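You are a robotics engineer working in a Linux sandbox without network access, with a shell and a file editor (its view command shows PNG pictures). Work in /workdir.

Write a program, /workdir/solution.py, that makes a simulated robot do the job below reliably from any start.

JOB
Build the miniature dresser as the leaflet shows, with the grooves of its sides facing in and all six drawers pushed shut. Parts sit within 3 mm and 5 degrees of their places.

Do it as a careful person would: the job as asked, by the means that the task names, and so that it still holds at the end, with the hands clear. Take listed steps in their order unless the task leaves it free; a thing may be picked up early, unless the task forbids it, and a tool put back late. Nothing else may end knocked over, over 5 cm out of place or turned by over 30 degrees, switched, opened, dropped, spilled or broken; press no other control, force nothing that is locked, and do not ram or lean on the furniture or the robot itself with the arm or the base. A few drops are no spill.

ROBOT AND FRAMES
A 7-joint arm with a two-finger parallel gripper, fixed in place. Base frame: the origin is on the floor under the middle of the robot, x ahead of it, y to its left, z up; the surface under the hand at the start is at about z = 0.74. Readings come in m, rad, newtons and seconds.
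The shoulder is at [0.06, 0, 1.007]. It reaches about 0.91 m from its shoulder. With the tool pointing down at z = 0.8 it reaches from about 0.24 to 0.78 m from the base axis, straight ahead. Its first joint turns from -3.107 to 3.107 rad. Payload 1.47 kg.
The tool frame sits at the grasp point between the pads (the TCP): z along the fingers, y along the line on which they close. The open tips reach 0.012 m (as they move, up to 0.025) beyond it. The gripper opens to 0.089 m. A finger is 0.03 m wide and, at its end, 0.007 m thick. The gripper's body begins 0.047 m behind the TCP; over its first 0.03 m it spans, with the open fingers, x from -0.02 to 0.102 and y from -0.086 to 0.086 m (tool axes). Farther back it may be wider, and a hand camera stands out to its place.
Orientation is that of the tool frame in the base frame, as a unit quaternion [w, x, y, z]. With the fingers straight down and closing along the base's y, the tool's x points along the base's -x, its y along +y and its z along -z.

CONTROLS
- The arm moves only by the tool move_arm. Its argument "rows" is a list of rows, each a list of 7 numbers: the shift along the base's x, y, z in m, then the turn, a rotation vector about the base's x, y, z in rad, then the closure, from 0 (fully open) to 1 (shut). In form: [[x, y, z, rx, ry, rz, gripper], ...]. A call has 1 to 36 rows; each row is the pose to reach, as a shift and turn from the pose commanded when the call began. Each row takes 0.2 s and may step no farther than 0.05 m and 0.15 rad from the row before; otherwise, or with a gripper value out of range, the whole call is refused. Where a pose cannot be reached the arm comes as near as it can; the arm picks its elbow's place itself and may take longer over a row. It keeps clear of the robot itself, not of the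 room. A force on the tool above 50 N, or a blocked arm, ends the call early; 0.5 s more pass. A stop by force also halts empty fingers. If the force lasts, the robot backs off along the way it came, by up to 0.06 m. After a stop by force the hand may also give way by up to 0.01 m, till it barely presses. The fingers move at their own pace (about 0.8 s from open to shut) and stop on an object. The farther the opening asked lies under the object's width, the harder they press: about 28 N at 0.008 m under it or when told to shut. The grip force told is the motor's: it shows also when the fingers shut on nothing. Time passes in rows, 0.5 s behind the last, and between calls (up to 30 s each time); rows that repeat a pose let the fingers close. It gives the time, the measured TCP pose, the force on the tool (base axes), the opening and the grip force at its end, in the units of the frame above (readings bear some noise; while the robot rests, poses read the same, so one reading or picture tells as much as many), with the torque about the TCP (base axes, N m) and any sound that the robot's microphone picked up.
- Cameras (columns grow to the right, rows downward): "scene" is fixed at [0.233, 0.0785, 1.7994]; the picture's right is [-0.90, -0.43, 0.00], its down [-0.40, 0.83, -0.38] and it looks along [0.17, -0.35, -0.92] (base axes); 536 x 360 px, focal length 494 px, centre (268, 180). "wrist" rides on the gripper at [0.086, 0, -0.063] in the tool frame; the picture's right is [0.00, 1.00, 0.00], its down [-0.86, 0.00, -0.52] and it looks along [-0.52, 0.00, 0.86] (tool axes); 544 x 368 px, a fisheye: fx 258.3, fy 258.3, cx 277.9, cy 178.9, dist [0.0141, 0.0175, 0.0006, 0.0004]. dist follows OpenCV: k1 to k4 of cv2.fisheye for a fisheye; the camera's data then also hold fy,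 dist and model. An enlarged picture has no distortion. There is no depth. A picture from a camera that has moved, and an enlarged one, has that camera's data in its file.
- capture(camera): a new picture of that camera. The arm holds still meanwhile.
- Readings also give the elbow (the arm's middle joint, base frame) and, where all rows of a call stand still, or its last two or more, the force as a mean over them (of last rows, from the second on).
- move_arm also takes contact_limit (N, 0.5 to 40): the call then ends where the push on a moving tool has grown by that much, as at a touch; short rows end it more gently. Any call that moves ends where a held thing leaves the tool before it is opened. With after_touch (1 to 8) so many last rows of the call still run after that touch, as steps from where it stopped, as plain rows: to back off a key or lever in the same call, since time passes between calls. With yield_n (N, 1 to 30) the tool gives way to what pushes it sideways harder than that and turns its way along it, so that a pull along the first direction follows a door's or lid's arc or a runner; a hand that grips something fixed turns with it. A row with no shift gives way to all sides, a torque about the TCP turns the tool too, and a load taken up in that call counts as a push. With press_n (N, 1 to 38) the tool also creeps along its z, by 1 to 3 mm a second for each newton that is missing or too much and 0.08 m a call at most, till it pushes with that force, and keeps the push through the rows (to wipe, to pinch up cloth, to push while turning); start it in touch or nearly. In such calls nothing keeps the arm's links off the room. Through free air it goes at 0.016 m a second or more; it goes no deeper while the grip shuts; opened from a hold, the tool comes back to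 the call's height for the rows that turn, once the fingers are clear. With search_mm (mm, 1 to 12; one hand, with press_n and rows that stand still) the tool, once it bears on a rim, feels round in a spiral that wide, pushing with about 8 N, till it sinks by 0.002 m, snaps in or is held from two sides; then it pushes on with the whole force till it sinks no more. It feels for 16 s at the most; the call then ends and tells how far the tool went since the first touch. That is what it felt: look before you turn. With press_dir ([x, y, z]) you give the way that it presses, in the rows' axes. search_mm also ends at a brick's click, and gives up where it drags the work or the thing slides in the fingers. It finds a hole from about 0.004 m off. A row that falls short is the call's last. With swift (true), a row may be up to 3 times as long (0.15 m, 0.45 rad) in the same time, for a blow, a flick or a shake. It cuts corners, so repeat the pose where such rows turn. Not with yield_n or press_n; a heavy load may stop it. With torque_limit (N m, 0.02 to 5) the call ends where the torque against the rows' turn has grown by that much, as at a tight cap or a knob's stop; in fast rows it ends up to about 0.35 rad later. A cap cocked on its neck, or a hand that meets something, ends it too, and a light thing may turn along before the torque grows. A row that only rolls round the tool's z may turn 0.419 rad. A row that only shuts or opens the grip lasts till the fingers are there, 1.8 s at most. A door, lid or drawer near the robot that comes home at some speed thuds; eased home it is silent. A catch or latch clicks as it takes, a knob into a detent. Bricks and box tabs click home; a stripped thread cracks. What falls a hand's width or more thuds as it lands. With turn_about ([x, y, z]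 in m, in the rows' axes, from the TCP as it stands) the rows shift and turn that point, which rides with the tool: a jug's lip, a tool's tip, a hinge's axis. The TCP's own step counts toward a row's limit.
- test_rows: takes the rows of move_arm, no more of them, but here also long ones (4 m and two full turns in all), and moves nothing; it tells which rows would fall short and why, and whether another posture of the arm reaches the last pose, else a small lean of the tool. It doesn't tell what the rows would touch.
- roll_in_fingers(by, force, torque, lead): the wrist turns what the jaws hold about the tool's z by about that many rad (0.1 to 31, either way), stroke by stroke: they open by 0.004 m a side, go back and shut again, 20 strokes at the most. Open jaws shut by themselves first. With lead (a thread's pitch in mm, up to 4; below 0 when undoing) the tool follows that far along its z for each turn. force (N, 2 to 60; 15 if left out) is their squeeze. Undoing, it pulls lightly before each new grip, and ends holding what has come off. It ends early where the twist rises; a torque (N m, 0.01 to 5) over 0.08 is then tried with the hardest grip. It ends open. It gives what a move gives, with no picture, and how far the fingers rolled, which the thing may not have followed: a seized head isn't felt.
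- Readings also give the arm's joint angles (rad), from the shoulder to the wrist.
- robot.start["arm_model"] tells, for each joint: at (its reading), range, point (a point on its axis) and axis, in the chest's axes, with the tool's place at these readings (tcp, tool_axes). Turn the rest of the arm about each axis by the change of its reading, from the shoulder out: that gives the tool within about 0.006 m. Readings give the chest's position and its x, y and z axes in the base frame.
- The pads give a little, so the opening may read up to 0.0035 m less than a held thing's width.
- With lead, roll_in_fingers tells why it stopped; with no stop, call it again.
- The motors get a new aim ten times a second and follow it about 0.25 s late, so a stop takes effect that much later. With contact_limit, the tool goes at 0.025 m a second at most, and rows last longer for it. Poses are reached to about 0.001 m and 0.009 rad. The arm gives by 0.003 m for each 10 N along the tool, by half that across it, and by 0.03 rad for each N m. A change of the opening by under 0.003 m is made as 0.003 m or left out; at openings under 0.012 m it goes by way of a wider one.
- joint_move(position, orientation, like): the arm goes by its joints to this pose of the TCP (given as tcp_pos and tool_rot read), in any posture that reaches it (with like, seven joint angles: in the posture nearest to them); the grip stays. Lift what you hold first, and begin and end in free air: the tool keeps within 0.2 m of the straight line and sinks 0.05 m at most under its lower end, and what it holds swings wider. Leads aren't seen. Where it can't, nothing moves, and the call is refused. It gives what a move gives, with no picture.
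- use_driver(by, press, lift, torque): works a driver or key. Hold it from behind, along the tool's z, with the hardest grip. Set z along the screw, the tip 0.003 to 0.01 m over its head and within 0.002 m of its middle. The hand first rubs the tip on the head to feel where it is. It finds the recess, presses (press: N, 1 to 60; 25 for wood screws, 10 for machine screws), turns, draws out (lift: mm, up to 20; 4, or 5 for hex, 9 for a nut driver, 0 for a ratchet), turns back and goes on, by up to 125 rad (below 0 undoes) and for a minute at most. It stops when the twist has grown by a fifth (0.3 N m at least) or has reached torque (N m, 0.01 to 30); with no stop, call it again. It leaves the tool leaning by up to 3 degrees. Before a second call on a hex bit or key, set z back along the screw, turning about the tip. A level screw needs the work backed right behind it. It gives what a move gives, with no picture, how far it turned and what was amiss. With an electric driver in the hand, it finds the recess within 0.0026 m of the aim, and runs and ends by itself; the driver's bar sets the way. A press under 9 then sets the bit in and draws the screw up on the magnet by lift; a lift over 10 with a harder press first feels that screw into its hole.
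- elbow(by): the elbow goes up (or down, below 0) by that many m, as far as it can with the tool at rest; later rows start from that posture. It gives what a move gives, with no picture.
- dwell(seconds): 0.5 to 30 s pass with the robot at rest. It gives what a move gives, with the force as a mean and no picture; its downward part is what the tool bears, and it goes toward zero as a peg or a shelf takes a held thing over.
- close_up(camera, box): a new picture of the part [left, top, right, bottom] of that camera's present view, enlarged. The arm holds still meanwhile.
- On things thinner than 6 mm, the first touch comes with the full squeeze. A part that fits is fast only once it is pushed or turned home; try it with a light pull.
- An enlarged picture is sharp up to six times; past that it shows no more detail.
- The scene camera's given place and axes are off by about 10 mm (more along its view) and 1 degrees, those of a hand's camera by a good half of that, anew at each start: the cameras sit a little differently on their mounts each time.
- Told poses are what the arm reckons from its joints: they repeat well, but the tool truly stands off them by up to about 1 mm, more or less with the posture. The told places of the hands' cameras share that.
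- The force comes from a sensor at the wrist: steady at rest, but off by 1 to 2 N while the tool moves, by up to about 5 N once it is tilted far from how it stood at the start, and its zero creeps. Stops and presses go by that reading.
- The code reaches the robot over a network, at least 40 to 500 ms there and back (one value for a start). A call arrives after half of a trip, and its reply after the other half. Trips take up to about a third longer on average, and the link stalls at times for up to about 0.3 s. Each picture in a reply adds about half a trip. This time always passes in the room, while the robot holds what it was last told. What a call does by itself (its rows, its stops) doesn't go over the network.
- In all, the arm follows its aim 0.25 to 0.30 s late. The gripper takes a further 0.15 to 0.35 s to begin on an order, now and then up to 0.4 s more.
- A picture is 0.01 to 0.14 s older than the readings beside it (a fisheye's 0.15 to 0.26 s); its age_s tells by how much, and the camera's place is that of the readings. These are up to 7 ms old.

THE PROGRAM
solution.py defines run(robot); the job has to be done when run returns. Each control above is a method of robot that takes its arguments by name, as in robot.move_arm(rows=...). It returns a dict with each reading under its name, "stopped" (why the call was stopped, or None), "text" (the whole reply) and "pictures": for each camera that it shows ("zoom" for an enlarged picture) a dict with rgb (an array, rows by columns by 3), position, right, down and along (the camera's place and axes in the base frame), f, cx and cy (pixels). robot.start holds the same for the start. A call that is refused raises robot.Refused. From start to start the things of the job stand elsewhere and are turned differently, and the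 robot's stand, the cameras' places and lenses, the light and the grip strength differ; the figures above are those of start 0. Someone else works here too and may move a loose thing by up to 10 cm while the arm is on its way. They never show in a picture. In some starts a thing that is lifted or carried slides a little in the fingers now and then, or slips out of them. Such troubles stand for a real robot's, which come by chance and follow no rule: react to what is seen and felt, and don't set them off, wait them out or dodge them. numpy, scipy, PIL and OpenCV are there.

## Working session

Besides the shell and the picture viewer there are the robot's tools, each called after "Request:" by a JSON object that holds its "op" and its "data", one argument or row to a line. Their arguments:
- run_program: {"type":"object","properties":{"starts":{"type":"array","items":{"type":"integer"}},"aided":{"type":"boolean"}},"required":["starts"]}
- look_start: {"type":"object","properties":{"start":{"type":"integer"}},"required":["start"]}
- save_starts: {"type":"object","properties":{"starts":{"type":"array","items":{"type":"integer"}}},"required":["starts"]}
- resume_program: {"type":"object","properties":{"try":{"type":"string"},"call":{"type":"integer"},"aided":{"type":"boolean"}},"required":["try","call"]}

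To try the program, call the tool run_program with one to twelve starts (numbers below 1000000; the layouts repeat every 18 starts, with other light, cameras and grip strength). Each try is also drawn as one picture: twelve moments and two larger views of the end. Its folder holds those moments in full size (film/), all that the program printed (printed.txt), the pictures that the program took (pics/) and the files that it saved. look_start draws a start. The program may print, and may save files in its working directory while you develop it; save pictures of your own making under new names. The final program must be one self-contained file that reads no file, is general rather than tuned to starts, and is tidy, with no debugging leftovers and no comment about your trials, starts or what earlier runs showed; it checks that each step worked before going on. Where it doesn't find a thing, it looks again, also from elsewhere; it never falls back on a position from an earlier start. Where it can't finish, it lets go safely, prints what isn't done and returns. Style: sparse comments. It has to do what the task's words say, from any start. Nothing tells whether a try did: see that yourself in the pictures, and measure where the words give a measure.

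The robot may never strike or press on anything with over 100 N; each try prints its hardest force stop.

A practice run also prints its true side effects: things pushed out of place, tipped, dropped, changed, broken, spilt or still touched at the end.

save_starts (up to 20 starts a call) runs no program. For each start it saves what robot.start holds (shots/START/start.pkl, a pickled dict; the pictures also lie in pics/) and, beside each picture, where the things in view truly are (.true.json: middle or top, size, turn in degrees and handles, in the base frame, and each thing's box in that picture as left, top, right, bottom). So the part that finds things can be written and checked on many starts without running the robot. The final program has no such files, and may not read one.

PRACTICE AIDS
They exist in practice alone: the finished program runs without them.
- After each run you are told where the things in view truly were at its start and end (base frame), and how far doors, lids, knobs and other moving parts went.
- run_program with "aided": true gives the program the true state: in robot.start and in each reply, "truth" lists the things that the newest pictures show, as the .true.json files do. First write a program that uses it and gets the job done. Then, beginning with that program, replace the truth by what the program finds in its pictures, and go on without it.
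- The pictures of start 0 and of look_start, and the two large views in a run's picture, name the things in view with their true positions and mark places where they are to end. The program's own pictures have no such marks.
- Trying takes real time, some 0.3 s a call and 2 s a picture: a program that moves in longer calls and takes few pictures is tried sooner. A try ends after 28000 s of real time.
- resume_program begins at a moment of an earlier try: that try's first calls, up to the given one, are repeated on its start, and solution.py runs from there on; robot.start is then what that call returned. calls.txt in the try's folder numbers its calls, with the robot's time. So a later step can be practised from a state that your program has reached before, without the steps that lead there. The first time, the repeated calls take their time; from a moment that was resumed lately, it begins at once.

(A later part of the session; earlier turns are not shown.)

```bash
cd /workdir && cat src/65_plan.py
```

```text
# ---------------------------------------------------------------- choosing how to take and bring a part

class Pick:
    """A way to take a part: its pose (of those that look alike), the grasp, and the room at each finger."""

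    def __init__(self, part, pose, grasp, room, cost):
        self.part, self.pose, self.grasp, self.room, self.cost = part, pose, grasp, room, cost
        self.tool, self.joints, self.hold, self.slid = pose @ grasp.pose, None, inv(grasp.pose), False

    def legs(self, pose):
        """The tool's way in, for the part at this pose."""
        self.pose, self.tool = pose, pose @ self.grasp.pose
        return [(self.tool @ shift(z=-45), 10), (self.tool, 5)]

    def rest(self):
        """Where the part is put back, with a posture for it."""
        return self.pose, self.joints


class Hook(Pick):
    """A pick of a fallen back: the lower finger goes under its rim at a slope, and raises it about its far edge."""

    def __init__(self, part, pose, rim, hand, slope, board):
        (self.rim, self.across), self.hand, self.slope, self.board = rim, hand, slope, board
        self.bite, self.stand = 5 - 11 * abs(hand[0, 2]), None
        super().__init__(part, pose, Grasp(self.rim @ shift(z=self.bite + 15) @ hand @ shift(z=-tip(4)), 4), 13, 0)
        self.tool = self.phase(pose, 0, 2.5)[1]

    def phase(self, pose, share, below=0.0):
        """The back's and the tool's poses at this share of the way up."""
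        hinge, opening = self.rim @ shift(0, -2, self.across), 4 + 2 * self.room
        start, drop = np.arcsin(-(pose @ hinge)[2, 2]) / DEG, apply(pose, BACK.corners)[:, 2].min() - self.board
        angle = share * max(0.0, 65 - start)
        pose = frame(pos=(0, 0, -share * max(0.0, drop))) @ pose @ hinge @ turn("x", angle)
        return pose @ inv(hinge), (pose @ shift(z=-self.across) @ turn("x", max(7.0, self.slope - start - angle))
                                   @ shift(0, opening / 2 - below, self.bite + 15 * share) @ self.hand
                                   @ shift(z=-tip(opening)))

    def legs(self, pose):
        self.tool = self.phase(pose, 0, 2.5)[1]
        way = [self.phase(pose, share)[1] for share in np.linspace(0, 1, 9)]
        self.pose = way[-1] @ inv(self.grasp.pose)
        return [(self.tool @ shift(z=-25), 8), (self.tool, 2)] + [(tool, 3) for tool in way]

    def rest(self):
        return self.stand


Way = collections.namedtuple("Way", "joints cost stop")


def tight(clearance):
    return max(0.0, 5 - clearance) ** 2 / 8


def awkward(q):
    return abs(q[2]) + 2 * max(0, 0.9 - q[3]) + 2 * max(0, q[3] - 2.7) + 2 * max(0, abs(q[6]) - 2.7)


class Planner(Scout):
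    def strain(self, poses):
        """A posture that carries the tool through these poses, with its cost; None if there is none."""
        best = None
        for first in self.arm.chain.postures(poses[0]):
            path = [first] + [self.arm.chain.solve(pose, first) for pose in poses[1:]]
            if all(q is not None and apart(q, first) < 1.2 for q in path):
                cost = 0.15 * apart(first, self.arm.joints) + max(map(awkward, path))
                if best is None or cost < best.cost:
                    best = Way(first, cost, 0)
        return best

    def way_in(self, slot, part, grasp, need):
        """How to fit a part that is held like this; None if it can't be done."""
        cloud, first = self.cloud(part), self.site @ slot.approach @ grasp.pose
        shut, wide = Hand.at(grasp.width), Hand.at(grasp.width + 8)
        for stop in slot.stops:
            last = self.site @ slot.at(stop) @ grasp.pose
            coming = [between(first, last, s) for s in (0, 0.5, 1)]
            leaving = coming if slot.slides else [last @ shift(z=-back) for back in (0, 15, 35)]
            clear = min(self.clearance(hand, pose, cloud) for hand, poses in ((shut, coming), (wide, leaving))
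                        for pose in poses)
            way = self.strain([first, last, shift(z=25) @ first]) if clear > need else None
            if way:
                return Way(way.joints, way.cost + tight(clear) + 0.1 * (stop - slot.stops[0]), stop)
        return None

    def way_down(self, part, pose, grasp):
        """How to set down a part that is held like this; None if it can't be done."""
        cloud, tool = self.cloud(part), pose @ grasp.pose
        clear = min(self.clearance(Hand.at(grasp.width + more), tool @ shift(z=-back), cloud)
                    for more, back in ((0, 0), (8, 0), (8, 25)))
        return self.strain([shift(z=25) @ tool, tool, tool @ shift(z=-STANDOFF)]) if clear > 0.8 else None

    def raised(self, part, pose, grasp):
        """The grasp, moved up until the fingers clear what the part lies on; None if too little is left to hold."""
        rise = 1.7 - self.clearance(Hand.at(grasp.width), pose @ grasp.pose, np.zeros((0, 3)))
        if rise <= 0:
            return grasp
        moved = inv(pose) @ shift(z=rise) @ pose @ grasp.pose
        x, y, z = apply(inv(moved), part.kind.shape.points).T / MM
        held = (np.abs(x) < 14) & (y > grasp.width / 2 - 1.5) & (np.abs(z - tip(grasp.width) + 10) < 9)
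        return Grasp(moved, grasp.width, grasp.cost + rise / 10) if held.sum() >= 5 else None

    def picks(self, part, grasps):
        """The ways to take this part with a clear hand, whether in reach or not."""
        cloud, others = self.cloud(), self.cloud(part)
        for same, grasp in itertools.product(part.kind.same, grasps):
            pose = part.pose @ same
            grasp = (pose @ grasp.pose)[2, 2] < -0.6 and self.raised(part, pose, grasp)
            if not grasp:
                continue
            tool = pose @ grasp.pose
            clear, room = max((min(self.clearance(Hand.at(grasp.width + 2 * room), tool @ shift(z=-back), cloud)
                                   for back in (0, 25)), room) for room in (9, 7, 5, 3.5))
            clear = min(clear, self.clearance(Hand.at(grasp.width), tool, others))
            if clear > 1.5 and self.clearance(Hand.at(grasp.width + 4), tool, cloud) > 1:
                pick = Pick(part, pose, grasp, room, grasp.cost + tight(clear))
                pick.cost += self.risk(pick)
                yield pick

    def risk(self, pick):
        """What speaks against a pick: a hidden part, a rack where the fingers go, and failures of its like."""
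        eye = (pick.tool @ shift(z=-STANDOFF) @ CAMERA)[:3, 3]
        racked = Hand.at(pick.grasp.width + 2 * pick.room).distance(apply(inv(pick.tool), self.racks)) < 0.5
        failures = sum(np.all(np.less(gap(pick.tool, other), (8, 4))) for other in self.failed)
        return 2 * (self.hidden(pick.part, eye) + racked + failures)

    def choose(self, picks, onward):
        """The cheapest pick in reach for which there is a way onward."""
        best = None
        for pick in sorted(picks, key=lambda p: p.cost):
            if best and pick.cost >= best.cost:
                break
            way = self.strain([pick.tool @ shift(z=-STANDOFF), pick.tool, shift(z=25) @ pick.tool])
            then = way and onward(pick)
            if then:
                pick.joints, pick.cost = way.joints, pick.cost + way.cost + then.cost
                best = pick if best is None or pick.cost < best.cost else best
        return best

    def blockers(self, slot, grasp=None):
        """The loose parts that lie where a part would come in, or the hand that holds it so."""
        bodies = [(slot.kind.bulk, pose) for pose in (slot.approach, slot.at(slot.stroke))]
        if grasp and slot.slides:
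            bodies += [(Hand.at(grasp.width + 8), pose @ grasp.pose) for pose in (slot.approach, slot.at(slot.stops[0]))]
        return [p for p in self.loose if any(
            body.distance(apply(inv(self.site @ pose) @ p.pose, p.kind.bulk.skin)) < 5 for body, pose in bodies)]

    def plan(self, slot, parts):
        blockers = self.blockers(slot)
        picks = [pick for part in parts if all(b is part for b in blockers)
                 for pick in self.picks(part, slot.kind.grasps)]
        need = 0.5 - 0.8 * min(self.setbacks, 3)
        return self.choose(picks, lambda pick: self.way_in(slot, pick.part, pick.grasp, need))

    def plan_flat(self, rails):
        return self.choose([pick for rail in rails for pick in self.picks(rail, FLAT)],
                           lambda pick: self.way_down(pick.part, self.site @ LEDGE, pick.grasp))

    def hooks(self, back):
        """The ways to raise the back with a clear hand, the roomiest first."""
        cloud, board, found = self.cloud(back), self.home[2, 3] + BOARD * MM, []
        poses = [pose for same in back.kind.same if (pose := back.pose @ same)[2, 1] > 0]
        for pose, rim, skew, side, slope in itertools.product(poses, RIMS, (0, 25, -25, 45, -45), (0, 180), (38, 48, 60)):
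            hook = Hook(back, pose, rim, turn("y", skew) @ turn("z", side), slope, board)
            hand = Hand.at(4 + 2 * hook.room)
            if (clear := self.clearance(hand, hook.tool, cloud)) > 0.3:
                way = [hook.phase(pose, share) for share in (0.3, 0.65, 1)] + [(pose, hook.tool @ shift(z=-STANDOFF))]
                if all(self.clearance(hand, tool, cloud) > 4 and BACK.distance(apply(inv(at), cloud)) > -1.5
                       for at, tool in way):
                    off = abs(apply(inv(rim[0]), BACK.middle)[0]) / (60 * MM)
                    hook.cost = tight(clear) / 2 + off + abs(skew) / 60 + abs(slope - 48) / 25 + self.risk(hook)
                    found.append(hook)
        return found

    def way_to_rack(self, hook):
        """How to raise the back with this hook and stand it in its rack; None if it can't be done."""
        if not self.strain([hook.tool, *(hook.phase(hook.pose, share)[1] for share in (0.5, 1))]):
            return None
        for along, same in itertools.product((0, 20, -20), hook.part.kind.same):
            pose = self.stand @ shift(x=along) @ same
            tool = pose @ hook.grasp.pose
            if tool[2, 2] < -0.6 and Hand.at(12).distance(apply(inv(tool), self.racks)) > 3:
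                if way := self.way_down(hook.part, pose, hook.grasp):
                    hook.stand = pose, way.joints
                    return way
        return None

    def plan_hook(self, backs):
        return self.choose([hook for back in backs for hook in self.hooks(back)], self.way_to_rack)

    def free_places(self, part, taken, may_stay):
        """Spots on the open board, the handiest first."""
        spots = np.array([(x, y) for x in range(-360, 391, 15) for y in range(-185, 61, 15) if abs(x) > 135 or y < -165])
        points = apply(self.home, np.c_[spots, np.zeros(len(spots))] * MM)
        room = taken.query(points[:, :2])[0] / MM
        reach, way = norm(points[:, :2] - self.arm.chain.shoulder[:2], axis=1), norm(points - part.centre, axis=1)
        found = []
        for k in np.argsort(8 * np.abs(reach - 0.48) + (45 + part.kind.bulk.radius / MM - room).clip(0) / 20 + way):
            if room[k] > 52 and (may_stay or way[k] > 0.07) and all(norm(spots[k] - other) > 50 for other in found):
                found.append(spots[k])
        return found[:6]

    @staticmethod
    def stages(part):
        """The ways to set a part down that a turn of the hand allows and that leave it no worse, the best first."""
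        ups = np.array([(part.pose @ same)[2, :3] for same in part.kind.same])
        stages = [(rot, grasps) for rot, grasps in STAGES.get(part.kind.name, ())
                  if rot[2, 2] > ups[:, 2].max() - 0.7 and (ups @ rot[2, :3]).max() > -0.5]
        return sorted(stages, key=lambda stage: -2 * stage[0][2, 2] - (ups @ stage[0][2, :3]).max())

    @staticmethod
    def from_above(part):
        """Upright grasps across a part, however it lies."""
        shape, found = part.kind.bulk, []
        for k, along, side in itertools.product(range(3), (0, -0.22, 0.22), (90, 270)):
            axis = part.pose[:3, k] * (shape.high - shape.low)[k]
            tool = frame(pos=part.centre + along * axis) @ turn("z", np.arctan2(axis[1], axis[0]) / DEG + side) @ DOWN
            x, y, z = apply(inv(tool) @ part.pose, shape.skin).T / MM
            y, z = y[np.abs(x) < 15], z[np.abs(x) < 15]
            depth = min(z.max(), z.min() + 30)
            low, high = y[z <= depth].min(), y[z <= depth].max()
            if abs(part.pose[2, k]) < 0.7 and high - low < 70:
                tool = tool @ shift(0, (low + high) / 2, depth - tip(high - low))
                found.append(Grasp(inv(part.pose) @ tool, high - low, 3 * abs(along)))
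        return found

    def plan_stage(self, part, grasps, stages):
        """A pick and a resting pose on the open board, by one of these grasps and stages."""
        was, picks = part.pose, list(self.picks(part, grasps))
        taken = cKDTree(np.vstack([self.cloud(part), self.racks])[:, :2])
        spots = self.free_places(part, taken, any(then for _, then in stages)) if picks else ()
        for (rot, then), spot in itertools.product(stages, spots):
            goals, aslant = [], np.abs(rot[2, :3]).max() < 0.92
            for yaw in range(0, 360, 30):
                part.pose = self.home @ shift(*spot) @ turn("z", yaw) @ resting(part.kind.bulk, rot)
                if taken.query(apply(part.pose, part.kind.bulk.skin)[:, :2])[0].min() < (38 if aslant else 14) * MM:
                    continue
                if not then:
                    goals.append((gap(was, part.pose)[1], part.pose))
                elif later := self.choose(self.picks(part, then), lambda pick: Way(None, 0, 0)):
                    goals.append((later.cost, part.pose))
            part.pose = was
            for _, goal in sorted(goals, key=lambda g: g[0]):
                if pick := self.choose(map(copy.copy, picks), lambda p: self.way_down(part, goal, p.grasp)):
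                    return pick, goal
        return None

    def plan_move(self, slot, part):
        """Plans a move after which the part is easier to fit, or is out of the way, or at least can settle."""
        stages = [(rot, then if part.kind is slot.kind else None) for rot, then in self.stages(part)]
        return (self.plan_stage(part, HANDLES.get(part.kind.name, ()), stages)
                or self.plan_stage(part, self.from_above(part), [(frame((inv(self.home) @ part.pose)[:3, :3]), None)]))
```

```bash
cd /workdir && cat src/70_job.py
```

```text
# ---------------------------------------------------------------- the job

class Builder(Planner):
    """Takes the parts and fits them. `place` is the dresser's pose as the last picture had it, which cancels the
    errors of the arm and the camera."""

    def __init__(self, robot):
        super().__init__(robot)
        self.pick, self.lost, self.place, self.done = None, None, self.site, set()

    # ------------------------------------------------------------ taking and setting down

    def sight(self, part):
        """Measures a loose part from close by. False if it lies otherwise than was thought."""
        view, was, kind = self.arm.look_at(part.corners, 11), part.pose, part.kind
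        if kind.thin and abs(was[2, 2]) > 0.8:
            fit = self.study(part, view, frame(was[:3, :3], part.centre), (1.5, 3, 0.6, 4, 0.3, 3))
        else:
            fit = self.measure(part, [view], (3, 3, 1.5, 2, 2, 3))
        part.pose = fit.pose
        if fit.support < (0.45 if self.likeness(part, [view]) > 0.25 else 0.65):
            part.pose = was
            raise Trouble(f"the {kind.name} isn't where it was")
        if kind.name in ("side", "drawer") and not self.identify(part, [view], 8):
            return False
        part.pose = fit.pose
        return np.abs(part.corners - apply(was, kind.bulk.corners)).max() < 6 * MM

    def take(self, pick):
        """Picks a part up. False if it has to be planned anew."""
        self.pick, pick.part.pose = pick, pick.pose
        self.travel(pick.tool @ shift(z=-STANDOFF), pick.joints)
        self.arm.grip(pick.grasp.width + 2 * pick.room)
        if not self.sight(pick.part):
            return False
        self.grab(pick, *pick.legs(pick.part.pose))
        return True

    def grab(self, pick, *legs):
        """Goes in along these legs, grips and lifts."""
        arm, start = self.arm, self.arm.aim
        if arm.move(*legs, touch=6):
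            arm.grip(max(0.0, pick.grasp.width - 9))
            if self.gripping():
                self.held, self.hold = pick.part, inv(arm.pose) @ pick.pose
                pick.hold = self.hold
                arm.go(shift(z=25) @ arm.aim, 5)
                self.check_hold(10)
                return
            arm.grip(pick.grasp.width + 2 * pick.room)
        arm.go(start, 8)
        raise Trouble(f"the fingers didn't get hold of the {pick.part.kind.name}")

    def scoop(self, slot, pick):
        """Lays a flat rail over the top's front edge, then tilts it up with one finger and takes it by its faces."""
        part, lift = pick.part, shift(z=-6.5)
        self.set_down(self.site @ LEDGE)
        pick = self.pick = self.choose([Pick(part, self.site @ SCOOPED, grasp, 6, 0) for grasp in SLANTED],
                                       lambda p: self.way_in(slot, part, p.grasp, 0))
        if not pick:
            raise Trouble("it can't be reached from below")
        self.arm.grip(pick.grasp.width + 2 * pick.room)
        self.travel(lift @ pick.tool @ shift(z=-STANDOFF), pick.joints)
        if not self.locate(self.arm.look_at(part.corners, 40), slot):
            raise Trouble("the dresser isn't where it was")
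        pick.pose, pick.tool = self.place @ SCOOPED, self.place @ SCOOPED @ pick.grasp.pose
        self.grab(pick, (lift @ pick.tool @ shift(z=-30), 8), (lift @ pick.tool, 3), (pick.tool, 2))

    def gripping(self):
        return abs(self.arm.opening - self.pick.grasp.width) < 2.4

    def in_hand(self, view, sigma):
        """Fits the held part. A pose that would leave nothing of it between the pads counts for nothing."""
        fit = self.study(self.held, view, view.tool @ shift(z=12), sigma)
        x, _, z = apply(inv(view.tool) @ fit.pose, self.held.kind.shape.skin).T / MM
        if not np.any((np.abs(x) < 17) & (z < tip(view.opening) + 1.5)):
            fit.support = fit.evidence = 0.0
        return fit

    def lowered(self, hold, way):
        """A hold after a slide of this many mm down between the pads."""
        return shift(*(-way * self.arm.pose[2, :3] * [1, 0, 1])) @ hold

    def slid(self, view, hold):
        """The best fit for a held part that has slid from this hold."""
        part, fits = self.held, []
        for way in (7, 14, 21, 28):
            part.pose = view.tool @ self.lowered(hold, way)
            part.pose = self.in_hand(view, (4, 1, 3, 1, 0.5 if part.kind.thin else 3, 1)).pose
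            fits.append(self.in_hand(view, (1, 1, 1, 1, 0.5, 1)))
        return max(fits, key=lambda f: f.evidence)

    def measure_hold(self, margin, hanging=True):
        """Measures how the held part sits in the fingers. Gives the picture if that shows it."""
        part, kind, pick = self.held, self.held.kind, self.pick
        view = self.arm.look_at(apply(self.arm.pose @ self.hold, kind.shape.corners), margin)
        # An edge-on view tells little, so each such fit starts from the hold as it was taken, lest errors add up.
        hold = pick.hold if kind.thin else self.hold
        part.pose = view.tool @ hold
        doubts = [(1, 1, 2, 1, 0.8, 1), (0.7, 0.08, (3, 1, 4, 1, 2, 1))] if kind.thin else [
            (0.8, 0.4, 0.7, 0.4, 0.6, 0.6), (0.85, 0.03, (2, 0.4, 2, 0.6, 3, 1)), (0.58, 0.08, (7, 0.5, 7, 1, 10, 1.5))]
        fit = widen(lambda sigma: self.in_hand(view, sigma), *doubts)
        if hanging and fit.support < 0.6:
            other = self.slid(view, hold)
            if other.support > fit.support + (0.04 if kind.thin else 0.1) and other.evidence > fit.evidence + 2:
                fit, pick.hold, pick.slid = other, inv(view.tool) @ other.pose, True
        if fit.support > 0.35:
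            self.hold = inv(view.tool) @ fit.pose
        part.pose = view.tool @ self.hold
        return view if fit.support > 0.35 else None

    def check_hold(self, margin, hanging=True):
        """Makes sure of the held part. A thin one that has slid can't be measured well enough, and is taken anew."""
        view, kind = self.measure_hold(margin, hanging), self.held.kind
        if not view or not self.gripping():
            raise Trouble(f"the {kind.name} isn't seen in the fingers")
        if kind.thin and self.pick.slid:
            raise Trouble(f"the {kind.name} has slid in the fingers")
        return view

    def let_go(self, way=None):
        """Opens the fingers and draws back, along the tool or by this shift."""
        arm, part, self.held = self.arm, self.held, None
        part.pose = arm.pose @ self.hold
        arm.grip(self.pick.grasp.width + 8)
        arm.go(arm.aim @ shift(z=-STANDOFF) if way is None else way @ arm.aim, 8)

    def set_down(self, pose, seed=None, doubt=0):
        """Lowers the held part to this pose, or by `doubt` mm more, until it touches."""
        arm, tool = self.arm, pose @ inv(self.hold)
        if np.any(np.greater(gap(arm.pose, tool), (27, 5))):
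            way = self.strain([shift(z=25) @ tool, tool])
            if not way and seed is None:
                raise Trouble("the place is out of reach")
            self.travel(shift(z=25) @ tool, way.joints if way else seed)
            self.measure_hold(10)
            tool = pose @ inv(self.hold)
        above = [(shift(z=min(z, (arm.pose - tool)[2, 3] / MM)) @ tool, 4) for z in (15, 5)]
        arm.move(*above, (shift(z=-1.5 - doubt) @ tool, 1), touch=4)
        self.let_go()

    def put_back(self):
        """Returns the held part to where it lay. One that isn't seen in the fingers may hang lower than it did."""
        if not self.measure_hold(10) and not self.pick.slid:
            self.hold = self.lowered(self.pick.hold, 25)
        self.set_down(*self.pick.rest(), doubt=30)

    def make_room(self, slot):
        """Moves a part to a free place, to take it better or to get it out of the way."""
        wanted = [p for p in self.loose if p.kind is slot.kind]
        centres = [p.centre for p in wanted] + [(self.site @ slot.approach)[:3, 3]]
        blockers = self.blockers(slot, slot.kind.grasps[0])

        def rank(part):
            return 0.05 * part.moves - (part in blockers) + min(norm(part.centre - c) for c in centres)

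        for part in sorted((p for p in self.loose if wanted and p.kind.name != "back" and rank(p) < 0.2), key=rank):
            if found := self.plan_move(slot, part):
                if self.take(found[0]):
                    part.moves += 1
                    self.set_down(found[1])
                return
        raise Trouble(f"no {slot.kind.name} can be brought to its place")

    # ------------------------------------------------------------ fitting

    def locate(self, view, slot):
        """Takes the dresser's pose from a view. False if the view doesn't show it."""
        fit = self.match(view, slot)
        shown = fit.support > (0.36 if gap(fit.pose, self.place)[0] < 2 else 0.47)
        if shown:
            self.place = fit.pose
            self.follow(fit.pose)
        return shown

    def tool_for(self, pose):
        return self.place @ pose @ inv(self.hold)

    def outward(self, slot, distance):
        return shift(*(self.site[:3, :3] @ slot.out * distance))

    def standing(self, slot):
        """How far each corner of the held part stands out from its seat (mm)."""
        corners, pose = slot.kind.shape.corners, inv(self.place) @ self.arm.pose @ self.hold
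        return (apply(pose, corners) - apply(slot.seat, corners)) @ slot.out / MM

    def gauge(self, slot, hanging):
        """Measures the held part and the dresser in one picture. False if it doesn't show the dresser."""
        return self.locate(self.check_hold(20, hanging=hanging), slot)

    def line_up(self, slot):
        for first in (True, False, False, False):
            if not self.gauge(slot, hanging=first) and first:
                raise Trouble("the dresser isn't where it was")
            goal = self.tool_for(slot.at(slot.stroke + 2.5))
            length, angle = gap(self.arm.pose, goal)
            self.arm.move((goal, 3), touch=6)
            early = self.standing(slot).min() - slot.stroke
            if self.arm.stopped and not slot.slides and early > 6:
                self.hold = self.pick.hold = self.lowered(self.hold, early)
                self.pick.slid = True
            elif length < 2.5 and angle < 1.2:
                return

    def feed(self, slot, nudge, *legs):
        self.arm.move(*((self.tool_for(nudge @ slot.at(out)), pace) for out, pace in legs), touch=5)
        self.gauge(slot, hanging=False)
        return self.standing(slot)

    def back_out(self, slot, clear):
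        """Draws the held part straight out, till it is this far (mm) from engaging."""
        self.arm.go(self.outward(slot, max(0.0, slot.stroke + clear - self.standing(slot).min())) @ self.arm.aim, 2.5)

    def push_in(self, slot, stop):
        """Lines the held part up and feeds it in, backing out for another try where it catches."""
        for nudge in slot.nudges:
            self.line_up(slot)
            if slot.slides:
                out = self.feed(slot, nudge, (slot.stroke + 1.5, 1), (slot.stroke - 7, 1))
                if out.mean() < slot.stroke - 3.5:
                    out = self.feed(slot, nudge, (stop, 2))
            else:
                out = self.feed(slot, nudge, (slot.stroke + 1.5, 1), (slot.stroke - 5, 1), (2, 2.5), (-1.5, 1))
            if out.max() < (stop + 9 if slot.slides else 3 if slot.kind.thin else slot.stroke - 5):
                return out.mean()
            self.back_out(slot, 4)
        raise Trouble("it doesn't go in")

    def shut(self, slot, out):
        """Pushes a shelf or drawer home with the fingertips, one each side of the knob."""
        arm, opening = self.arm, 22
        # The higher a drawer lies, the farther the back leans away behind it until `snug` has been at it.
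        height, overlap, end = (9, 0, -0.028 * slot.seat[2, 3] / MM) if slot.kind.name == "drawer" else (-1, 3, 0.3)
        for lean in (18, 15, 24):
            tips = shift(0, -24, height) @ DOWN @ turn("y", -lean) @ shift(15, 0, overlap - tip(opening))
            ready, near, flush, home = (self.place @ slot.at(d) @ tips for d in (out + 18, out + 3, min(out, 3), end))
            if way := self.strain([ready, home]):
                arm.grip(opening)
                self.travel(ready, way.joints)
                arm.move((near, 5), (flush, 2.5), (home, 1), touch=9)
                arm.go(shift(z=42) @ self.outward(slot, 28) @ arm.aim, 10)
                arm.grip(72)
                return
        raise Trouble("the fingers can't reach it to push it shut")

    def snug(self):
        """Drawers drag their shelves in, which tips the back in its groove. One fingertip draws it upright again."""
        arm, opening, slot = self.arm, 80, SLOTS[3]
        tips = min((shift(0, 25.2, 66) @ turn("x", -11) @ shift(y=-opening / 2) @ turn("z", side) @ DOWN
                    @ shift(z=-tip(opening)) for side in (90, 270)), key=lambda t: gap(arm.aim, self.site @ t)[1])
        behind = shift(y=7) @ tips
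        if way := self.strain([self.site @ behind @ shift(z=-STANDOFF), self.site @ tips]):
            arm.grip(opening)
            self.travel(self.site @ behind @ shift(z=-STANDOFF), way.joints)
            if self.locate(arm.look_at(self.base.corners, 50), slot):
                if arm.move((self.place @ behind, 5), touch=4):
                    arm.move((self.place @ tips, 1), touch=4)
                    arm.go(self.place @ behind, 3)
                arm.go(arm.aim @ shift(z=-STANDOFF), 8)

    def spot(self, part, view):
        """The pose of a fitted part in the dresser's frame, if the view shows it in or before its place."""
        slot, kind, was = part.slot, part.kind, part.pose
        if slot.slides:
            guesses = [(0, kind.front, (0.4, 4, 0.25, 0.3, 0.3, 0.5))]
            guesses += [(out, kind.bulk, (0.6, 5, 0.8, 2, 0.5, 1.5)) for out in (12, 24, 36)]
        else:
            guesses = [(0, kind.bulk, (1, 1.5, 1.5, 1.5, 1, 1)), (slot.stroke / 2, kind.bulk, (3, 3, 5, 3, 3, 2))]
        for out, shape, sigma in guesses:
            part.pose = self.place @ slot.at(out)
            fit = self.measure(part, [view], sigma, shape)
            part.pose = was
            if fit.support > (0.6 if out else 0.48) and (slot.slides or fit.balance > 0.33):
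                return inv(self.place) @ fit.pose
        return None

    def examine(self, part):
        """How far a fitted part stands out of its place (mm), and whether it sits well. Doubt gets a second look."""
        slot, middle, verdicts = part.slot, part.kind.shape.middle, []
        looks = [(), (0, 20, -20), (-35, 35, -60, 60)]
        for sides in looks[1:] if part.kind.thin else looks:
            if sides and not self.visit(self.vantage(part.centre, 230, side, 12) for side in sides):
                continue
            view = self.arm.look_at(apply(self.site @ slot.seat, part.kind.bulk.corners), 22)
            seen = self.spot(part, view) if self.locate(view, slot) else None
            if seen is not None:
                offset, angle = (apply(seen, middle) - apply(slot.seat, middle)) / MM, gap(seen, slot.seat)[1]
                out = offset @ slot.out
                sits = -3.2 < out < 2.3 and norm(offset - out * slot.out) < 2.5 and angle < 4
                part.pose = self.site @ (slot.seat if sits and angle < 0.8 else seen)
                verdicts.append((out, sits))
                if sits or slot.slides or len(verdicts) > 1:
                    break
        if not verdicts:
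            self.lost = part
            raise Trouble("it isn't seen in its place")
        return verdicts[-1]

    def confirm(self, part):
        """Checks a fitted part. One that slides is pushed again if need be; any other is then taken anew."""
        slot = part.slot
        self.done.discard(slot)
        out, sits = self.examine(part)
        for _ in range(2):
            if slot.slides and out > 1.5:
                self.shut(slot, out)
                out, sits = self.examine(part)
        if not sits:
            part.slot = slot if slot.slides else None
            raise Trouble("it doesn't sit in its place")
        self.done.add(slot)

    def install(self, slot):
        part = self.held
        way = self.way_in(slot, part, Grasp(inv(self.hold), self.pick.grasp.width), -3)
        if not way:
            raise Trouble("it can't be fitted as it is held")
        self.place = self.site
        self.travel(self.tool_for(slot.approach), way.joints)
        try:
            out = self.push_in(slot, way.stop)
        except (Trouble, self.robot.Refused):
            self.back_out(slot, 18)
            raise
        part.slot = slot
        self.let_go(self.outward(slot, 38) if slot.slides else None)
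        if slot.slides:
            self.shut(slot, out)
        part.pose = self.site @ slot.seat

    # ------------------------------------------------------------ the steps

    def step(self, slot):
        """Does the next thing that this slot needs."""
        wanted = [p for p in self.loose if p.kind is slot.kind]
        if fitted := [p for p in self.parts if p.slot is slot]:
            self.confirm(fitted[0])
        elif pick := self.plan(slot, wanted):
            if self.take(pick):
                self.install(slot)
        elif pick := slot.name == "rail" and self.plan_flat(wanted):
            if self.take(pick):
                self.scoop(slot, pick)
                self.install(slot)
        elif pick := slot.name == "back" and self.stand is not None and self.plan_hook(wanted):
            if self.take(pick):
                self.put_back()
        else:
            self.make_room(slot)

    def recover(self, slot):
        """Puts back what is still held, and looks again where things may have changed."""
        pick, centre = self.pick, self.arm.pose[:3, 3]
        if self.held and self.gripping():
            self.failed.append(pick.tool)
            self.put_back()
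            centre = pick.part.centre
        elif pick and not self.held:
            self.failed.append(pick.tool)
        lost, self.held, self.lost, self.pick = self.held or self.lost, None, None, None
        count = len(self.parts) + (not any(p.kind is slot.kind and p.slot in (None, slot) for p in self.parts))
        if lost:
            self.parts.remove(lost)
        self.review(count, centre)
        self.find_dresser(slot)
        if lost and lost.kind is slot.kind and self.lacking(slot.kind) and len(self.parts) < count:
            lost.slot, lost.pose = slot, self.site @ slot.seat
            self.parts.append(lost)

    def fill(self, slot):
        self.pick, self.failed, self.setbacks, troubled = None, [], 0, False
        for _ in range(20):
            try:
                if troubled:
                    self.recover(slot)
                troubled = False
                self.step(slot)
            except (Trouble, self.robot.Refused) as trouble:
                print(f"{slot.name}: {trouble}")
                self.setbacks, troubled = self.setbacks + 1, True
            if slot in self.done or self.setbacks > 6:
                break
        if slot not in self.done:
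            raise Trouble(f"the {slot.name} couldn't be fitted")

    def prepare(self):
        for last in (False, False, True):
            try:
                self.find_base()
                self.calibrate()
                break
            except Trouble:
                if last:
                    raise
        self.review(len(SLOTS))
        self.note_racks()

    def assemble(self):
        """Fills the slots in the leaflet's order, then checks the drawers once more from the front."""
        for slot in SLOTS:
            if slot not in self.done:
                self.fill(slot)
        with contextlib.suppress(Trouble):
            self.snug()
        self.visit(self.vantage(apply(self.site, np.array([0, -27, 45]) * MM), 220, side, 12) for side in (0, 20, -20))
        for slot in SLOTS:
            if slot.kind.name == "drawer":
                self.fill(slot)

    def build(self):
        self.prepare()
        self.assemble()

    def withdraw(self):
        """Sets down what is still held, and takes the hand well clear."""
        if self.held and self.gripping():
            try:
                self.put_back()
            except Trouble:
                if self.held:
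                    self.arm.move((shift(z=-350) @ self.arm.aim, 5), touch=4)
                    self.let_go()
        self.held = None
        self.overlook(self.base.centre, 380)


def run(robot):
    builder = Builder(robot)
    for task in (builder.build, builder.withdraw):
        try:
            task()
        except (Trouble, robot.Refused) as trouble:
            print(f"Stopped: {trouble}.")
    undone = [slot.name for slot in SLOTS if slot not in builder.done]
    print(f"Not done: {', '.join(undone)}." if undone else "The dresser is built and its drawers are shut.")
```

```bash
cd /workdir && cat src/10_geom.py src/20_parts.py src/25_kinds.py
```

```text
"""Builds the miniature dresser: finds each part in pictures, fits it by sight and touch, and checks it."""
import collections
import contextlib
import copy
import itertools

import cv2
import numpy as np
from scipy.optimize import least_squares
from scipy.spatial import ConvexHull, cKDTree
from scipy.spatial.transform import Rotation
from scipy.stats import theilslopes

MM = 0.001
DEG = np.pi / 180
inv = np.linalg.inv
norm = np.linalg.norm


# ---------------------------------------------------------------- frames

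def frame(rot=None, pos=(0, 0, 0)):
    m = np.eye(4)
    if rot is not None:
        m[:3, :3] = rot
    m[:3, 3] = pos
    return m


def shift(x=0.0, y=0.0, z=0.0):
    """A translation given in mm."""
    return frame(pos=(x * MM, y * MM, z * MM))


def turn(axis, degrees):
    return frame(Rotation.from_euler(axis, degrees, degrees=True).as_matrix())


def twist(d):
    return frame(cv2.Rodrigues(np.array(d[3:6], float))[0], d[:3])


def rotvec(m):
    return Rotation.from_matrix(m[:3, :3]).as_rotvec()


def apply(m, points):
    return points @ m[:3, :3].T + m[:3, 3]


def gap(a, b):
    """Distance (mm) and angle (degrees) between two poses."""
    d = inv(a) @ b
    return norm(d[:3, 3]) / MM, norm(rotvec(d)) / DEG


def level(m):
    return frame(pos=m[:3, 3]) @ turn("z", np.arctan2(m[1, 0], m[0, 0]) / DEG)


def spread(*values):
    """Three lengths in mm and three angles in degrees, as a vector in m and rad."""
    return np.array(values, float) * np.repeat([MM, DEG], 3)


# ---------------------------------------------------------------- solids

class Solid:
    """A convex solid through a row of polygons (mm)."""

    def __init__(self, rings):
        rings = np.array(rings, float) * MM
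        self.points = rings.reshape(-1, 3)
        self.edges = np.array([(r[i - 1], r[i]) for r in rings for i in range(len(r))]
                              + [pair for a, b in zip(rings, rings[1:]) for pair in zip(a, b)])
        self.planes = np.unique(ConvexHull(self.points).equations.round(7), axis=0)

    def depth(self, points):
        """Negative inside; outside it is a lower bound of the distance."""
        return (points @ self.planes[:, :3].T + self.planes[:, 3]).max(axis=-1)

    def span(self, eye, points, grow):
        """Where each ray from the eye (0) to its point (1) enters and leaves the solid."""
        room = grow - self.planes[:, :3] @ eye - self.planes[:, 3]
        rate = (points - eye) @ self.planes[:, :3].T
        t = room / np.where(np.abs(rate) < 1e-12, 1e-12, rate)
        return np.where(rate <= -1e-12, t, 0).max(axis=1), np.where(rate > -1e-12, t, 1).min(axis=1).clip(None, 1)


def pm(width, middle=0.0):
    return middle - width / 2, middle + width / 2


def loft(axis, *sections):
    """A solid through rectangles, each given by its place along the axis and its two other ranges."""
    return Solid([[np.insert(np.array([u[i], v[j]], float), axis, at) for i, j in ((0, 0), (1, 0), (1, 1), (0, 1))]
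                  for at, u, v in sections])


def box(x, y, z):
    return loft(2, (z[0], x, y), (z[1], x, y))


def lathe(height, *sections):
    """A round solid along y, from pairs of place and radius."""
    angles = np.arange(18) * 20 * DEG
    return Solid([np.c_[r * np.cos(angles), y + 0 * angles, height + r * np.sin(angles)] for y, r in sections])


class Body:
    """Convex solids less holes."""

    def __init__(self, solids, holes=()):
        self.solids, self.holes = list(solids), list(holes)
        self.corners = np.vstack([s.points for s in self.solids])
        self.low, self.high = self.corners.min(axis=0), self.corners.max(axis=0)
        self.middle = (self.low + self.high) / 2
        self.radius = norm(self.corners - self.middle, axis=1).max()

    def distance(self, points):
        """A lower bound of the points' least distance from the solids, in mm."""
        near = points[((points > self.low - 0.03) & (points < self.high + 0.03)).all(axis=1)]
        return min(30.0, *(s.depth(near).min() / MM for s in self.solids)) if len(near) else 30.0

    def contains(self, points):
        inside = np.any([s.depth(points) < 1e-7 for s in self.solids], axis=0)
        for hole in self.holes:
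            inside &= hole.depth(points) > 1e-6
        return inside

    def hides(self, eye, points):
        """Which points this body hides from the eye (all in its own frame)."""
        hidden = np.zeros(len(points), bool)
        cuts = [h.span(eye, points, 0.05 * MM) for h in self.holes]
        for solid in self.solids:
            a, b = solid.span(eye, points, -0.05 * MM)
            inside = b - a
            for c, d in cuts:
                inside = inside - (np.minimum(b, d) - np.maximum(a, c)).clip(0)
            hidden |= inside > 1e-4
        return hidden


class Shape(Body):
    """A body with short edge pieces for matching against pictures, and surface points for clearance."""

    def __init__(self, solids, holes=()):
        super().__init__(solids, holes)
        segments = np.vstack([s.edges for s in self.solids + self.holes])
        lengths = norm(segments[:, 1] - segments[:, 0], axis=1)
        counts = np.ceil(lengths / MM - 1e-6).astype(int)
        edge = np.repeat(np.arange(len(counts)), counts)
        rank = np.concatenate([np.arange(n) for n in counts])
        share = (rank + 0.5) / counts[edge]
        along = (segments[edge, 1] - segments[edge, 0]) / lengths[edge, None]
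        points = segments[edge, 0] + along * (share * lengths[edge])[:, None]
        u = np.cross(along, [0.36, 0.48, 0.8])
        u /= norm(u, axis=1)[:, None]
        angles = np.arange(90) * 4 * DEG + 0.05
        around = u[:, None] * np.cos(angles)[:, None] + np.cross(along, u)[:, None] * np.sin(angles)[:, None]
        wood = self.contains(points[:, None] + 0.08 * MM * around)
        bend = np.abs(wood.mean(axis=1) - 0.5) * 360
        keep = (bend > 15) & (bend < 170)
        keep &= np.isin(np.arange(len(keep)), np.unique(points.round(6), axis=0, return_index=True)[1])
        self.points, self.along, self.around, self.wood = points[keep], along[keep], around[keep], wood[keep]
        self.rank, self.bend, self.length = (rank - counts[edge] // 2)[keep], bend[keep], lengths[edge][keep] / MM
        self.group, self.stress = np.abs(self.along).argmax(axis=1), np.ones(3)
        grid = np.stack(np.meshgrid(*(np.linspace(a, b, 2 + int((b - a) / (6 * MM)))
                                      for a, b in zip(self.low, self.high))), axis=-1).reshape(-1, 3)
        self.skin = np.vstack([self.corners, self.points[self.rank % 4 == 0], grid[self.contains(grid)]])
        core = np.random.default_rng(0).uniform(self.low + 1.5 * MM, self.high - 1.5 * MM, (400, 3))
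        self.core = core[self.contains(core)][:120]

    def stressed(self, *stress):
        """The same shape, with its edges along x, y and z counting by these factors."""
        other = copy.copy(self)
        other.stress = np.array(stress)
        return other


# ---------------------------------------------------------------- the kit and the hand (mm)
# The dresser's frame lies in the middle of the base's top: x to the right, y to the back, z up.

WORKTOP, BOARD, TABLE, ABOVE_ALL = 740.0, -20.0, -29.0, 105.0
STANDOFF = 60.0
HEIGHT, GROOVES, GROOVE = 90.2, (29.5, 61.2), 5.1
DOWN = frame([[0, -1, 0], [-1, 0, 0], [0, 0, -1]])
CAMERA = frame([[0, -0.856, -0.517], [1, 0, 0], [0, -0.517, 0.856]], (0.086, 0, -0.063))


def panel(thick, faces):
    return Shape([box(pm(thick), pm(48), (0, HEIGHT)),
                  loft(2, (-12.8, pm(thick - 4), pm(28)), (-9.8, pm(thick), pm(32)), (0, pm(thick), pm(32))),
                  loft(2, (HEIGHT, pm(thick), pm(20)), (HEIGHT + 7, pm(thick), pm(20)),
                       (HEIGHT + 10, pm(thick - 4), pm(16)))],
                 [box(pm(3, s * (thick - 3) / 2), pm(48), pm(GROOVE, z)) for s in faces for z in GROOVES])


def rail():
    xs = np.linspace(-62, 62, 13)
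    tops = 16.4 + 4.6 * np.cos(xs * np.pi / 62)
    return Shape([loft(0, (a, pm(5), (0, h)), (b, pm(5), (0, k))) for a, b, h, k in zip(xs, xs[1:], tops, tops[1:])]
                 + [loft(2, (-8, pm(11.4, x), pm(2.4)), (-6, pm(14, x), pm(5)), (0, pm(14, x), pm(5)))
                    for x in (-31, 31)])


MORTISES = ((-61, 8.5), (0, 10.5), (61, 8.5))
BASE = Shape([box(pm(148), pm(66), (BOARD, 0))],
             [box(pm(w, x), pm(32.5, -3), (-14, 0)) for x, w in MORTISES] + [box(pm(130.6), pm(4.5, 23.6), (-12, 0))])
SIDE, DIVIDER, RAIL = panel(8, [1]), panel(10, [-1, 1]), rail()
BACK = Shape([loft(2, (0, pm(128.3), pm(2.3)), (1.6, pm(130), pm(4)), (100.4, pm(130), pm(4)),
                   (102, pm(130), pm(2.3)))])
TOP = Shape([box(pm(144), pm(58), (0, 9))],
            [box(pm(w, x), pm(20.5, -2), (0, 9)) for x, w in MORTISES]
            + [box(pm(14.5, x), pm(5.5, 19), (0, 9)) for x in (-31, 31)])
SHELF = Shape([loft(1, (-24, pm(55), pm(2.1)), (-22.2, pm(57.4), pm(4.5)), (22.2, pm(57.4), pm(4.5)),
                    (24, pm(55), pm(2.1)))])
DRAWER = Shape([loft(1, (-24, pm(51), (0, 26)), (21.75, pm(51), (0, 26)), (24, pm(48), (1.5, 24.5)))],
               [box(pm(45), (-19.1, 19.4), (3, 26))])
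KNOB = [lathe(13, (-32.2, 3.6), (-29.6, 4.6), (-26.3, 2.1)), lathe(13, (-26.3, 2.1), (-24, 2.1))]
RIM = np.array([(s * x, y, 26) for s in (-1, 1) for y in range(-15, 16, 5) for x in (24, 20.5)]) * MM
DECK = box(pm(846), (-222, 99), (TABLE - 60, BOARD))


def leaflet(left, right, foot):
    """The room that the leaflet takes up as it leans back on its stand."""
    return loft(2, (TABLE, (left, right), (foot, foot + 210)), (275, (left, right), (foot + 165, foot + 210)))


def tip(opening):
    """How far the fingertips reach beyond the TCP at this opening."""
    return np.sqrt(55 ** 2 - (opening / 2 - 9) ** 2) - 30


class Hand(Body):
    """Fingers, gripper, camera and wrist at one opening, in the tool's frame."""

    made = {}

    def __init__(self, opening):
        end, solids = tip(opening), []
        for s in (-1, 1):
            def out(a, b):
                return sorted((s * (opening / 2 + a), s * (opening / 2 + b)))
            solids += [box(pm(30), out(0, 7), (end - 20, end)), box(pm(30), out(0, 13), (end - 42, end - 20)),
                       box(pm(36), out(2, 19), (-50, end - 39)), box(pm(24), out(2, 34), (-62, end - 52))]
        self.shown = Body(solids + [box((-20, 29), pm(70), (-60, -47))])
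        super().__init__(solids + [box(pm(40), pm(max(110, opening + 84)), (-77, -47)),
                                   box((20, 102), pm(44), (-90, -47)), box(pm(84), pm(120), (-150, -77)),
                                   box(pm(130), pm(130), (-320, -150))])

    @classmethod
    def at(cls, opening):
        key = round(opening)
        if key not in cls.made:
            cls.made[key] = cls(key)
        return cls.made[key]


class Grasp:
    """A hold on a part: the tool's pose in the part's frame, and the width between the pads."""

    def __init__(self, pose, width, cost=0.0):
        self.pose, self.width, self.cost = pose, width, cost


def pinch(pads, side, lean, width, cost):
    """A grasp from the middle of the pads, the camera's side (0 is the front) and the lean towards it."""
    return Grasp(shift(*pads) @ turn("z", side) @ DOWN @ turn("y", -lean) @ shift(z=10 - tip(width)), width, cost)


def handles(shape):
    """Grasps all round a small part, for moving it to a better place."""
    size, found = (shape.high - shape.low) / MM, []
    for side, lean in itertools.product((0, 90, 180, 270), (0, 20, -20, 45, -45, 135, -135)):
        width, depth = size[:2] if side % 180 == 0 else size[1::-1]
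        corner = [0, -np.sign(lean) * (depth / 2 - 9) * (abs(lean) > 20), np.sign(90 - abs(lean)) * (size[2] / 2 - 6)]
        if width < 70:
            found.append(pinch(shape.middle / MM + apply(turn("z", side), corner), side, lean, width, abs(lean) / 45))
    return found


def panel_grasps(thick):
    """Grasps on a side or the divider: by its edges, and by its faces for when it has fallen on an edge."""
    return ([pinch((0, 0, HEIGHT - below), side, lean, 48, abs(lean) / 25) for side in (90, 270)
             for lean, below in ((0, 22), (12, 22), (-12, 22), (25, 22), (-25, 22), (45, 12), (-45, 12))]
            + [pinch((0, y, HEIGHT - 14), side, lean * np.sign(y) * np.sign(side - 90), thick, 3)
               for y in (-11, 11) for side in (0, 180) for lean in (38, 50)])


def lying_handles(thick):
    """Grasps from above on a side or the divider that lies on a face or on an edge."""
    return [pinch(apply(turn("z", side), [0, -np.sign(lean) * out, 45 + along]), side, lean, width,
                  abs(abs(lean) - 90) / 45 + abs(along) / 25)
            for side, width, out in ((0, thick, 13), (180, thick, 13), (90, 48, 0), (270, 48, 0))
            for lean in (70, 90, 110, -70, -90, -110) for along in (0, -28, 28)]


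def panel_stages(grasps, lying):
    """A panel is set down on a face. One that lies on an edge is set down aslant, so that it lies over on a face."""
    return ([(turn("y", angle), grasps) for angle in (90, -90)]
            + [(turn("xy", angles), lying) for angles in itertools.product((90, -90), (28, -28))])


class Kind:
    """A sort of part: its shape, wood and number, the turns that leave it the same, how it rests and is held."""

    def __init__(self, name, shape, wood, count=0, same="", rests=(), grasps=(), knob=None):
        self.name, self.shape, self.wood, self.count = name, shape, np.array(wood), count
        self.rests, self.grasps = rests, list(grasps)
        self.bulk = Shape(shape.solids + knob, shape.holes) if knob else shape
        self.front = Shape(knob) if knob else shape
        self.same = [np.eye(4)] + [self.turned(axis, 180) for axis in same]
        width, depth, _ = shape.high - shape.low
        self.thin = depth < 6 * MM
        self.turns = [self.turned("z", yaw) @ self.turned("x", flip) for flip in (0, 180)
                      for yaw in range(0, 360, 90 if abs(width - depth) < 5 * MM else 180)]
        self.twins = [self]

    def turned(self, axis, degrees):
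        centre = frame(pos=self.shape.middle)
        return centre @ turn(axis, degrees) @ inv(centre)


# Hues as log(R/G) and log(G/B) less the board's, each with its spread.
RED, DARK, PALE = ((0.42, 0.12), (0.12, 0.16)), ((0.08, -0.08), (0.07, 0.05)), ((0.07, 0.14), (0.1, 0.11))
UPRIGHT, BACK_DOWN, SIDE_DOWN = np.eye(4), turn("x", -90), turn("y", 90)
TUMBLED = [BACK_DOWN, SIDE_DOWN, turn("y", -90), turn("x", 180), turn("xy", (90, 20)), turn("xy", (90, -20))]
PROPPED = [turn(axis, angle) for axis in "xy" for angle in (27, -27)]
ON_TOP = HEIGHT + 9 - BOARD
PANEL_RESTS = [(UPRIGHT, 0), (SIDE_DOWN, 0), (BACK_DOWN, 0)]

KINDS = {k.name: k for k in (
    Kind("base", BASE, DARK),
    Kind("side", SIDE, RED, 2, "", PANEL_RESTS, panel_grasps(8)),
    Kind("divider", DIVIDER, RED, 1, "z", PANEL_RESTS, panel_grasps(10)),
    Kind("back", BACK, PALE, 1, "xyz", [(turn("x", 3), 0), (BACK_DOWN, 0)],
         [pinch((x, 0, z), side, lean, 4, abs(lean) / 25 + (x * (180 - side) < 0) / 2 + (z - 78) / 9)
          for x in (-31, 31) for z in (78, 87) for side in (90, 270) for lean in (0, 12, -12, 22, -22)]),
    Kind("top", TOP, DARK, 1, "y", [(UPRIGHT, 9), (UPRIGHT, 0)],
         [pinch((x, 0, z), side, lean, 58, abs(lean) / 15 + abs(x) / 10)
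          for x in (0, -48, 48) for side in (90, 270) for lean, z in ((0, 8), (0, 11), (10, 10), (-10, 10))]),
    Kind("shelf", SHELF, PALE, 4, "xyz", [(UPRIGHT, 9), (UPRIGHT, 0)],
         [pinch((0, -25, 5.3), 0, lean, 57.4, abs(lean - 10) / 10) for lean in (10, 6, 14, 0)]),
    Kind("drawer", DRAWER, PALE, 6, "", [(UPRIGHT, 0), (UPRIGHT, -9)] + [(rot, 0) for rot in TUMBLED + PROPPED],
         [pinch((0, -21, z), 0, lean, 51, abs(lean - 15) / 15)
          for lean, z in ((15, 18), (8, 17), (25, 19.5), (35, 20.5))], KNOB),
    Kind("rail", RAIL, RED, 1, "z", [(UPRIGHT, 0), (BACK_DOWN, 0), (UPRIGHT, ON_TOP), (BACK_DOWN, ON_TOP)],
         [pinch((0, 0, 15), side, lean, 5, abs(lean) / 20) for side in (90, 270) for lean in (0, 12, -12)]))}
KINDS["side"].twins = KINDS["divider"].twins = [KINDS["side"], KINDS["divider"]]

# For moving a part to a better place: the grasps, and the ways to set it down, each with the grasps that lead on.
HANDLES = {name: handles(KINDS[name].shape) for name in ("top", "shelf", "drawer")}
HANDLES["drawer"] += [pinch(pads, side + about, lean, wall, 1 + abs(lean) / 45)
                      for pads, side, wall in (((-24, 0, 25), 0, 3), ((24, 0, 25), 0, 3), ((0, 21.7, 25), 90, 4.6))
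                      for about in (0, 180) for lean in (0, 18, -18, 50, -50)]
STAGES = {name: [(UPRIGHT, KINDS[name].grasps)] for name in HANDLES}
STAGES["drawer"] += [(rot, [g for g in HANDLES["drawer"] if g.pose[2, 2] < -0.6]) for rot in TUMBLED[:3]]
HANDLES |= {"side": lying_handles(8), "divider": lying_handles(10)}
STAGES |= {name: panel_stages(KINDS[name].grasps, HANDLES[name]) for name in ("side", "divider")}

# A fallen rail is taken by its edges (FLAT), laid on the top (LEDGE), tilted (SCOOPED) and taken again (SLANTED).
FLAT = [Grasp(inv(BACK_DOWN) @ pinch((0, 10.5, 9.4), side, 0, 21, 0).pose, 21) for side in (90, 270)]
LEDGE = shift(0, -19.5, HEIGHT + 11.5) @ turn("z", 180) @ BACK_DOWN
SCOOPED = shift(0, -31.5, HEIGHT + 11) @ turn("x", 73) @ shift(0, 8.5, -11.5)
SLANTED = [pinch((0, 0, 28.8), side, lean, 5, 0) for side in (90, 270) for lean in (40, -40)]

# Where a finger may go under a fallen back: a frame on its rim, with z inward, and the way across (mm).
RIMS = ([(shift(x, 0, 102) @ turn("y", 180), 102) for x in range(-48, 49, 16)]
        + [(shift(65, 0, z) @ turn("y", -90), 130) for z in range(15, 88, 12)])

# Offsets for one try after another: along the camera's line of sight, where doubt is greatest, and across it.
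NUDGES = ((0, 0), (0, 0), (1.2, 0), (-1.2, 0), (0, 0.8), (0, -0.8), (2.4, 0), (-2.4, 0))


class Slot:
    """Where a part belongs. It engages `stroke` mm before its seat and is let go at one of the `stops`."""

    def __init__(self, name, seat, stroke, stops=(0,), aside=0.0):
        self.name, self.kind, self.seat = name, KINDS[name.split()[-1]], seat
        self.stroke, self.stops, self.slides = stroke, stops, stops[0] > 0
        self.out = np.array([0, -1, 0] if self.slides else [0, 0, 1])
        self.approach = shift(y=aside) @ self.at(stroke + 15)
        self.nudges = [shift(b, 0, a) if self.slides else shift(a, b) for a, b in NUDGES]

    def at(self, out):
        return shift(*(self.out * out)) @ self.seat


COLUMNS = (("left", -31), ("right", 31))
FLOORS = (0.0, *(z + 2.0 for z in GROOVES))
SLOTS = ([Slot("left side", shift(-61, -3), 12.8), Slot("right side", shift(61, -3) @ turn("z", 180), 12.8),
          Slot("divider", shift(0, -3), 12.8), Slot("back", shift(0, 23.6, -12), 12, aside=4),
          Slot("top", shift(0, -1, HEIGHT), 10)]
         + [Slot(f"{tier} {column} shelf", shift(x, -3, z), 48, (25, 29))
            for tier, z in zip(("lower", "upper"), GROOVES) for column, x in COLUMNS]
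         + [Slot(f"{tier} {column} drawer", shift(x, -3, z + 0.4), 48, (26, 30))
            for tier, z in zip(("bottom", "middle", "upper"), FLOORS) for column, x in COLUMNS]
         + [Slot("rail", shift(0, 18, HEIGHT + 9), 8)])


class Part:
    def __init__(self, kind, pose):
        self.kind, self.pose, self.slot, self.moves = kind, pose, None, 0

    @property
    def centre(self):
        return apply(self.pose, self.kind.shape.middle)

    @property
    def corners(self):
        return apply(self.pose, self.kind.bulk.corners)
```

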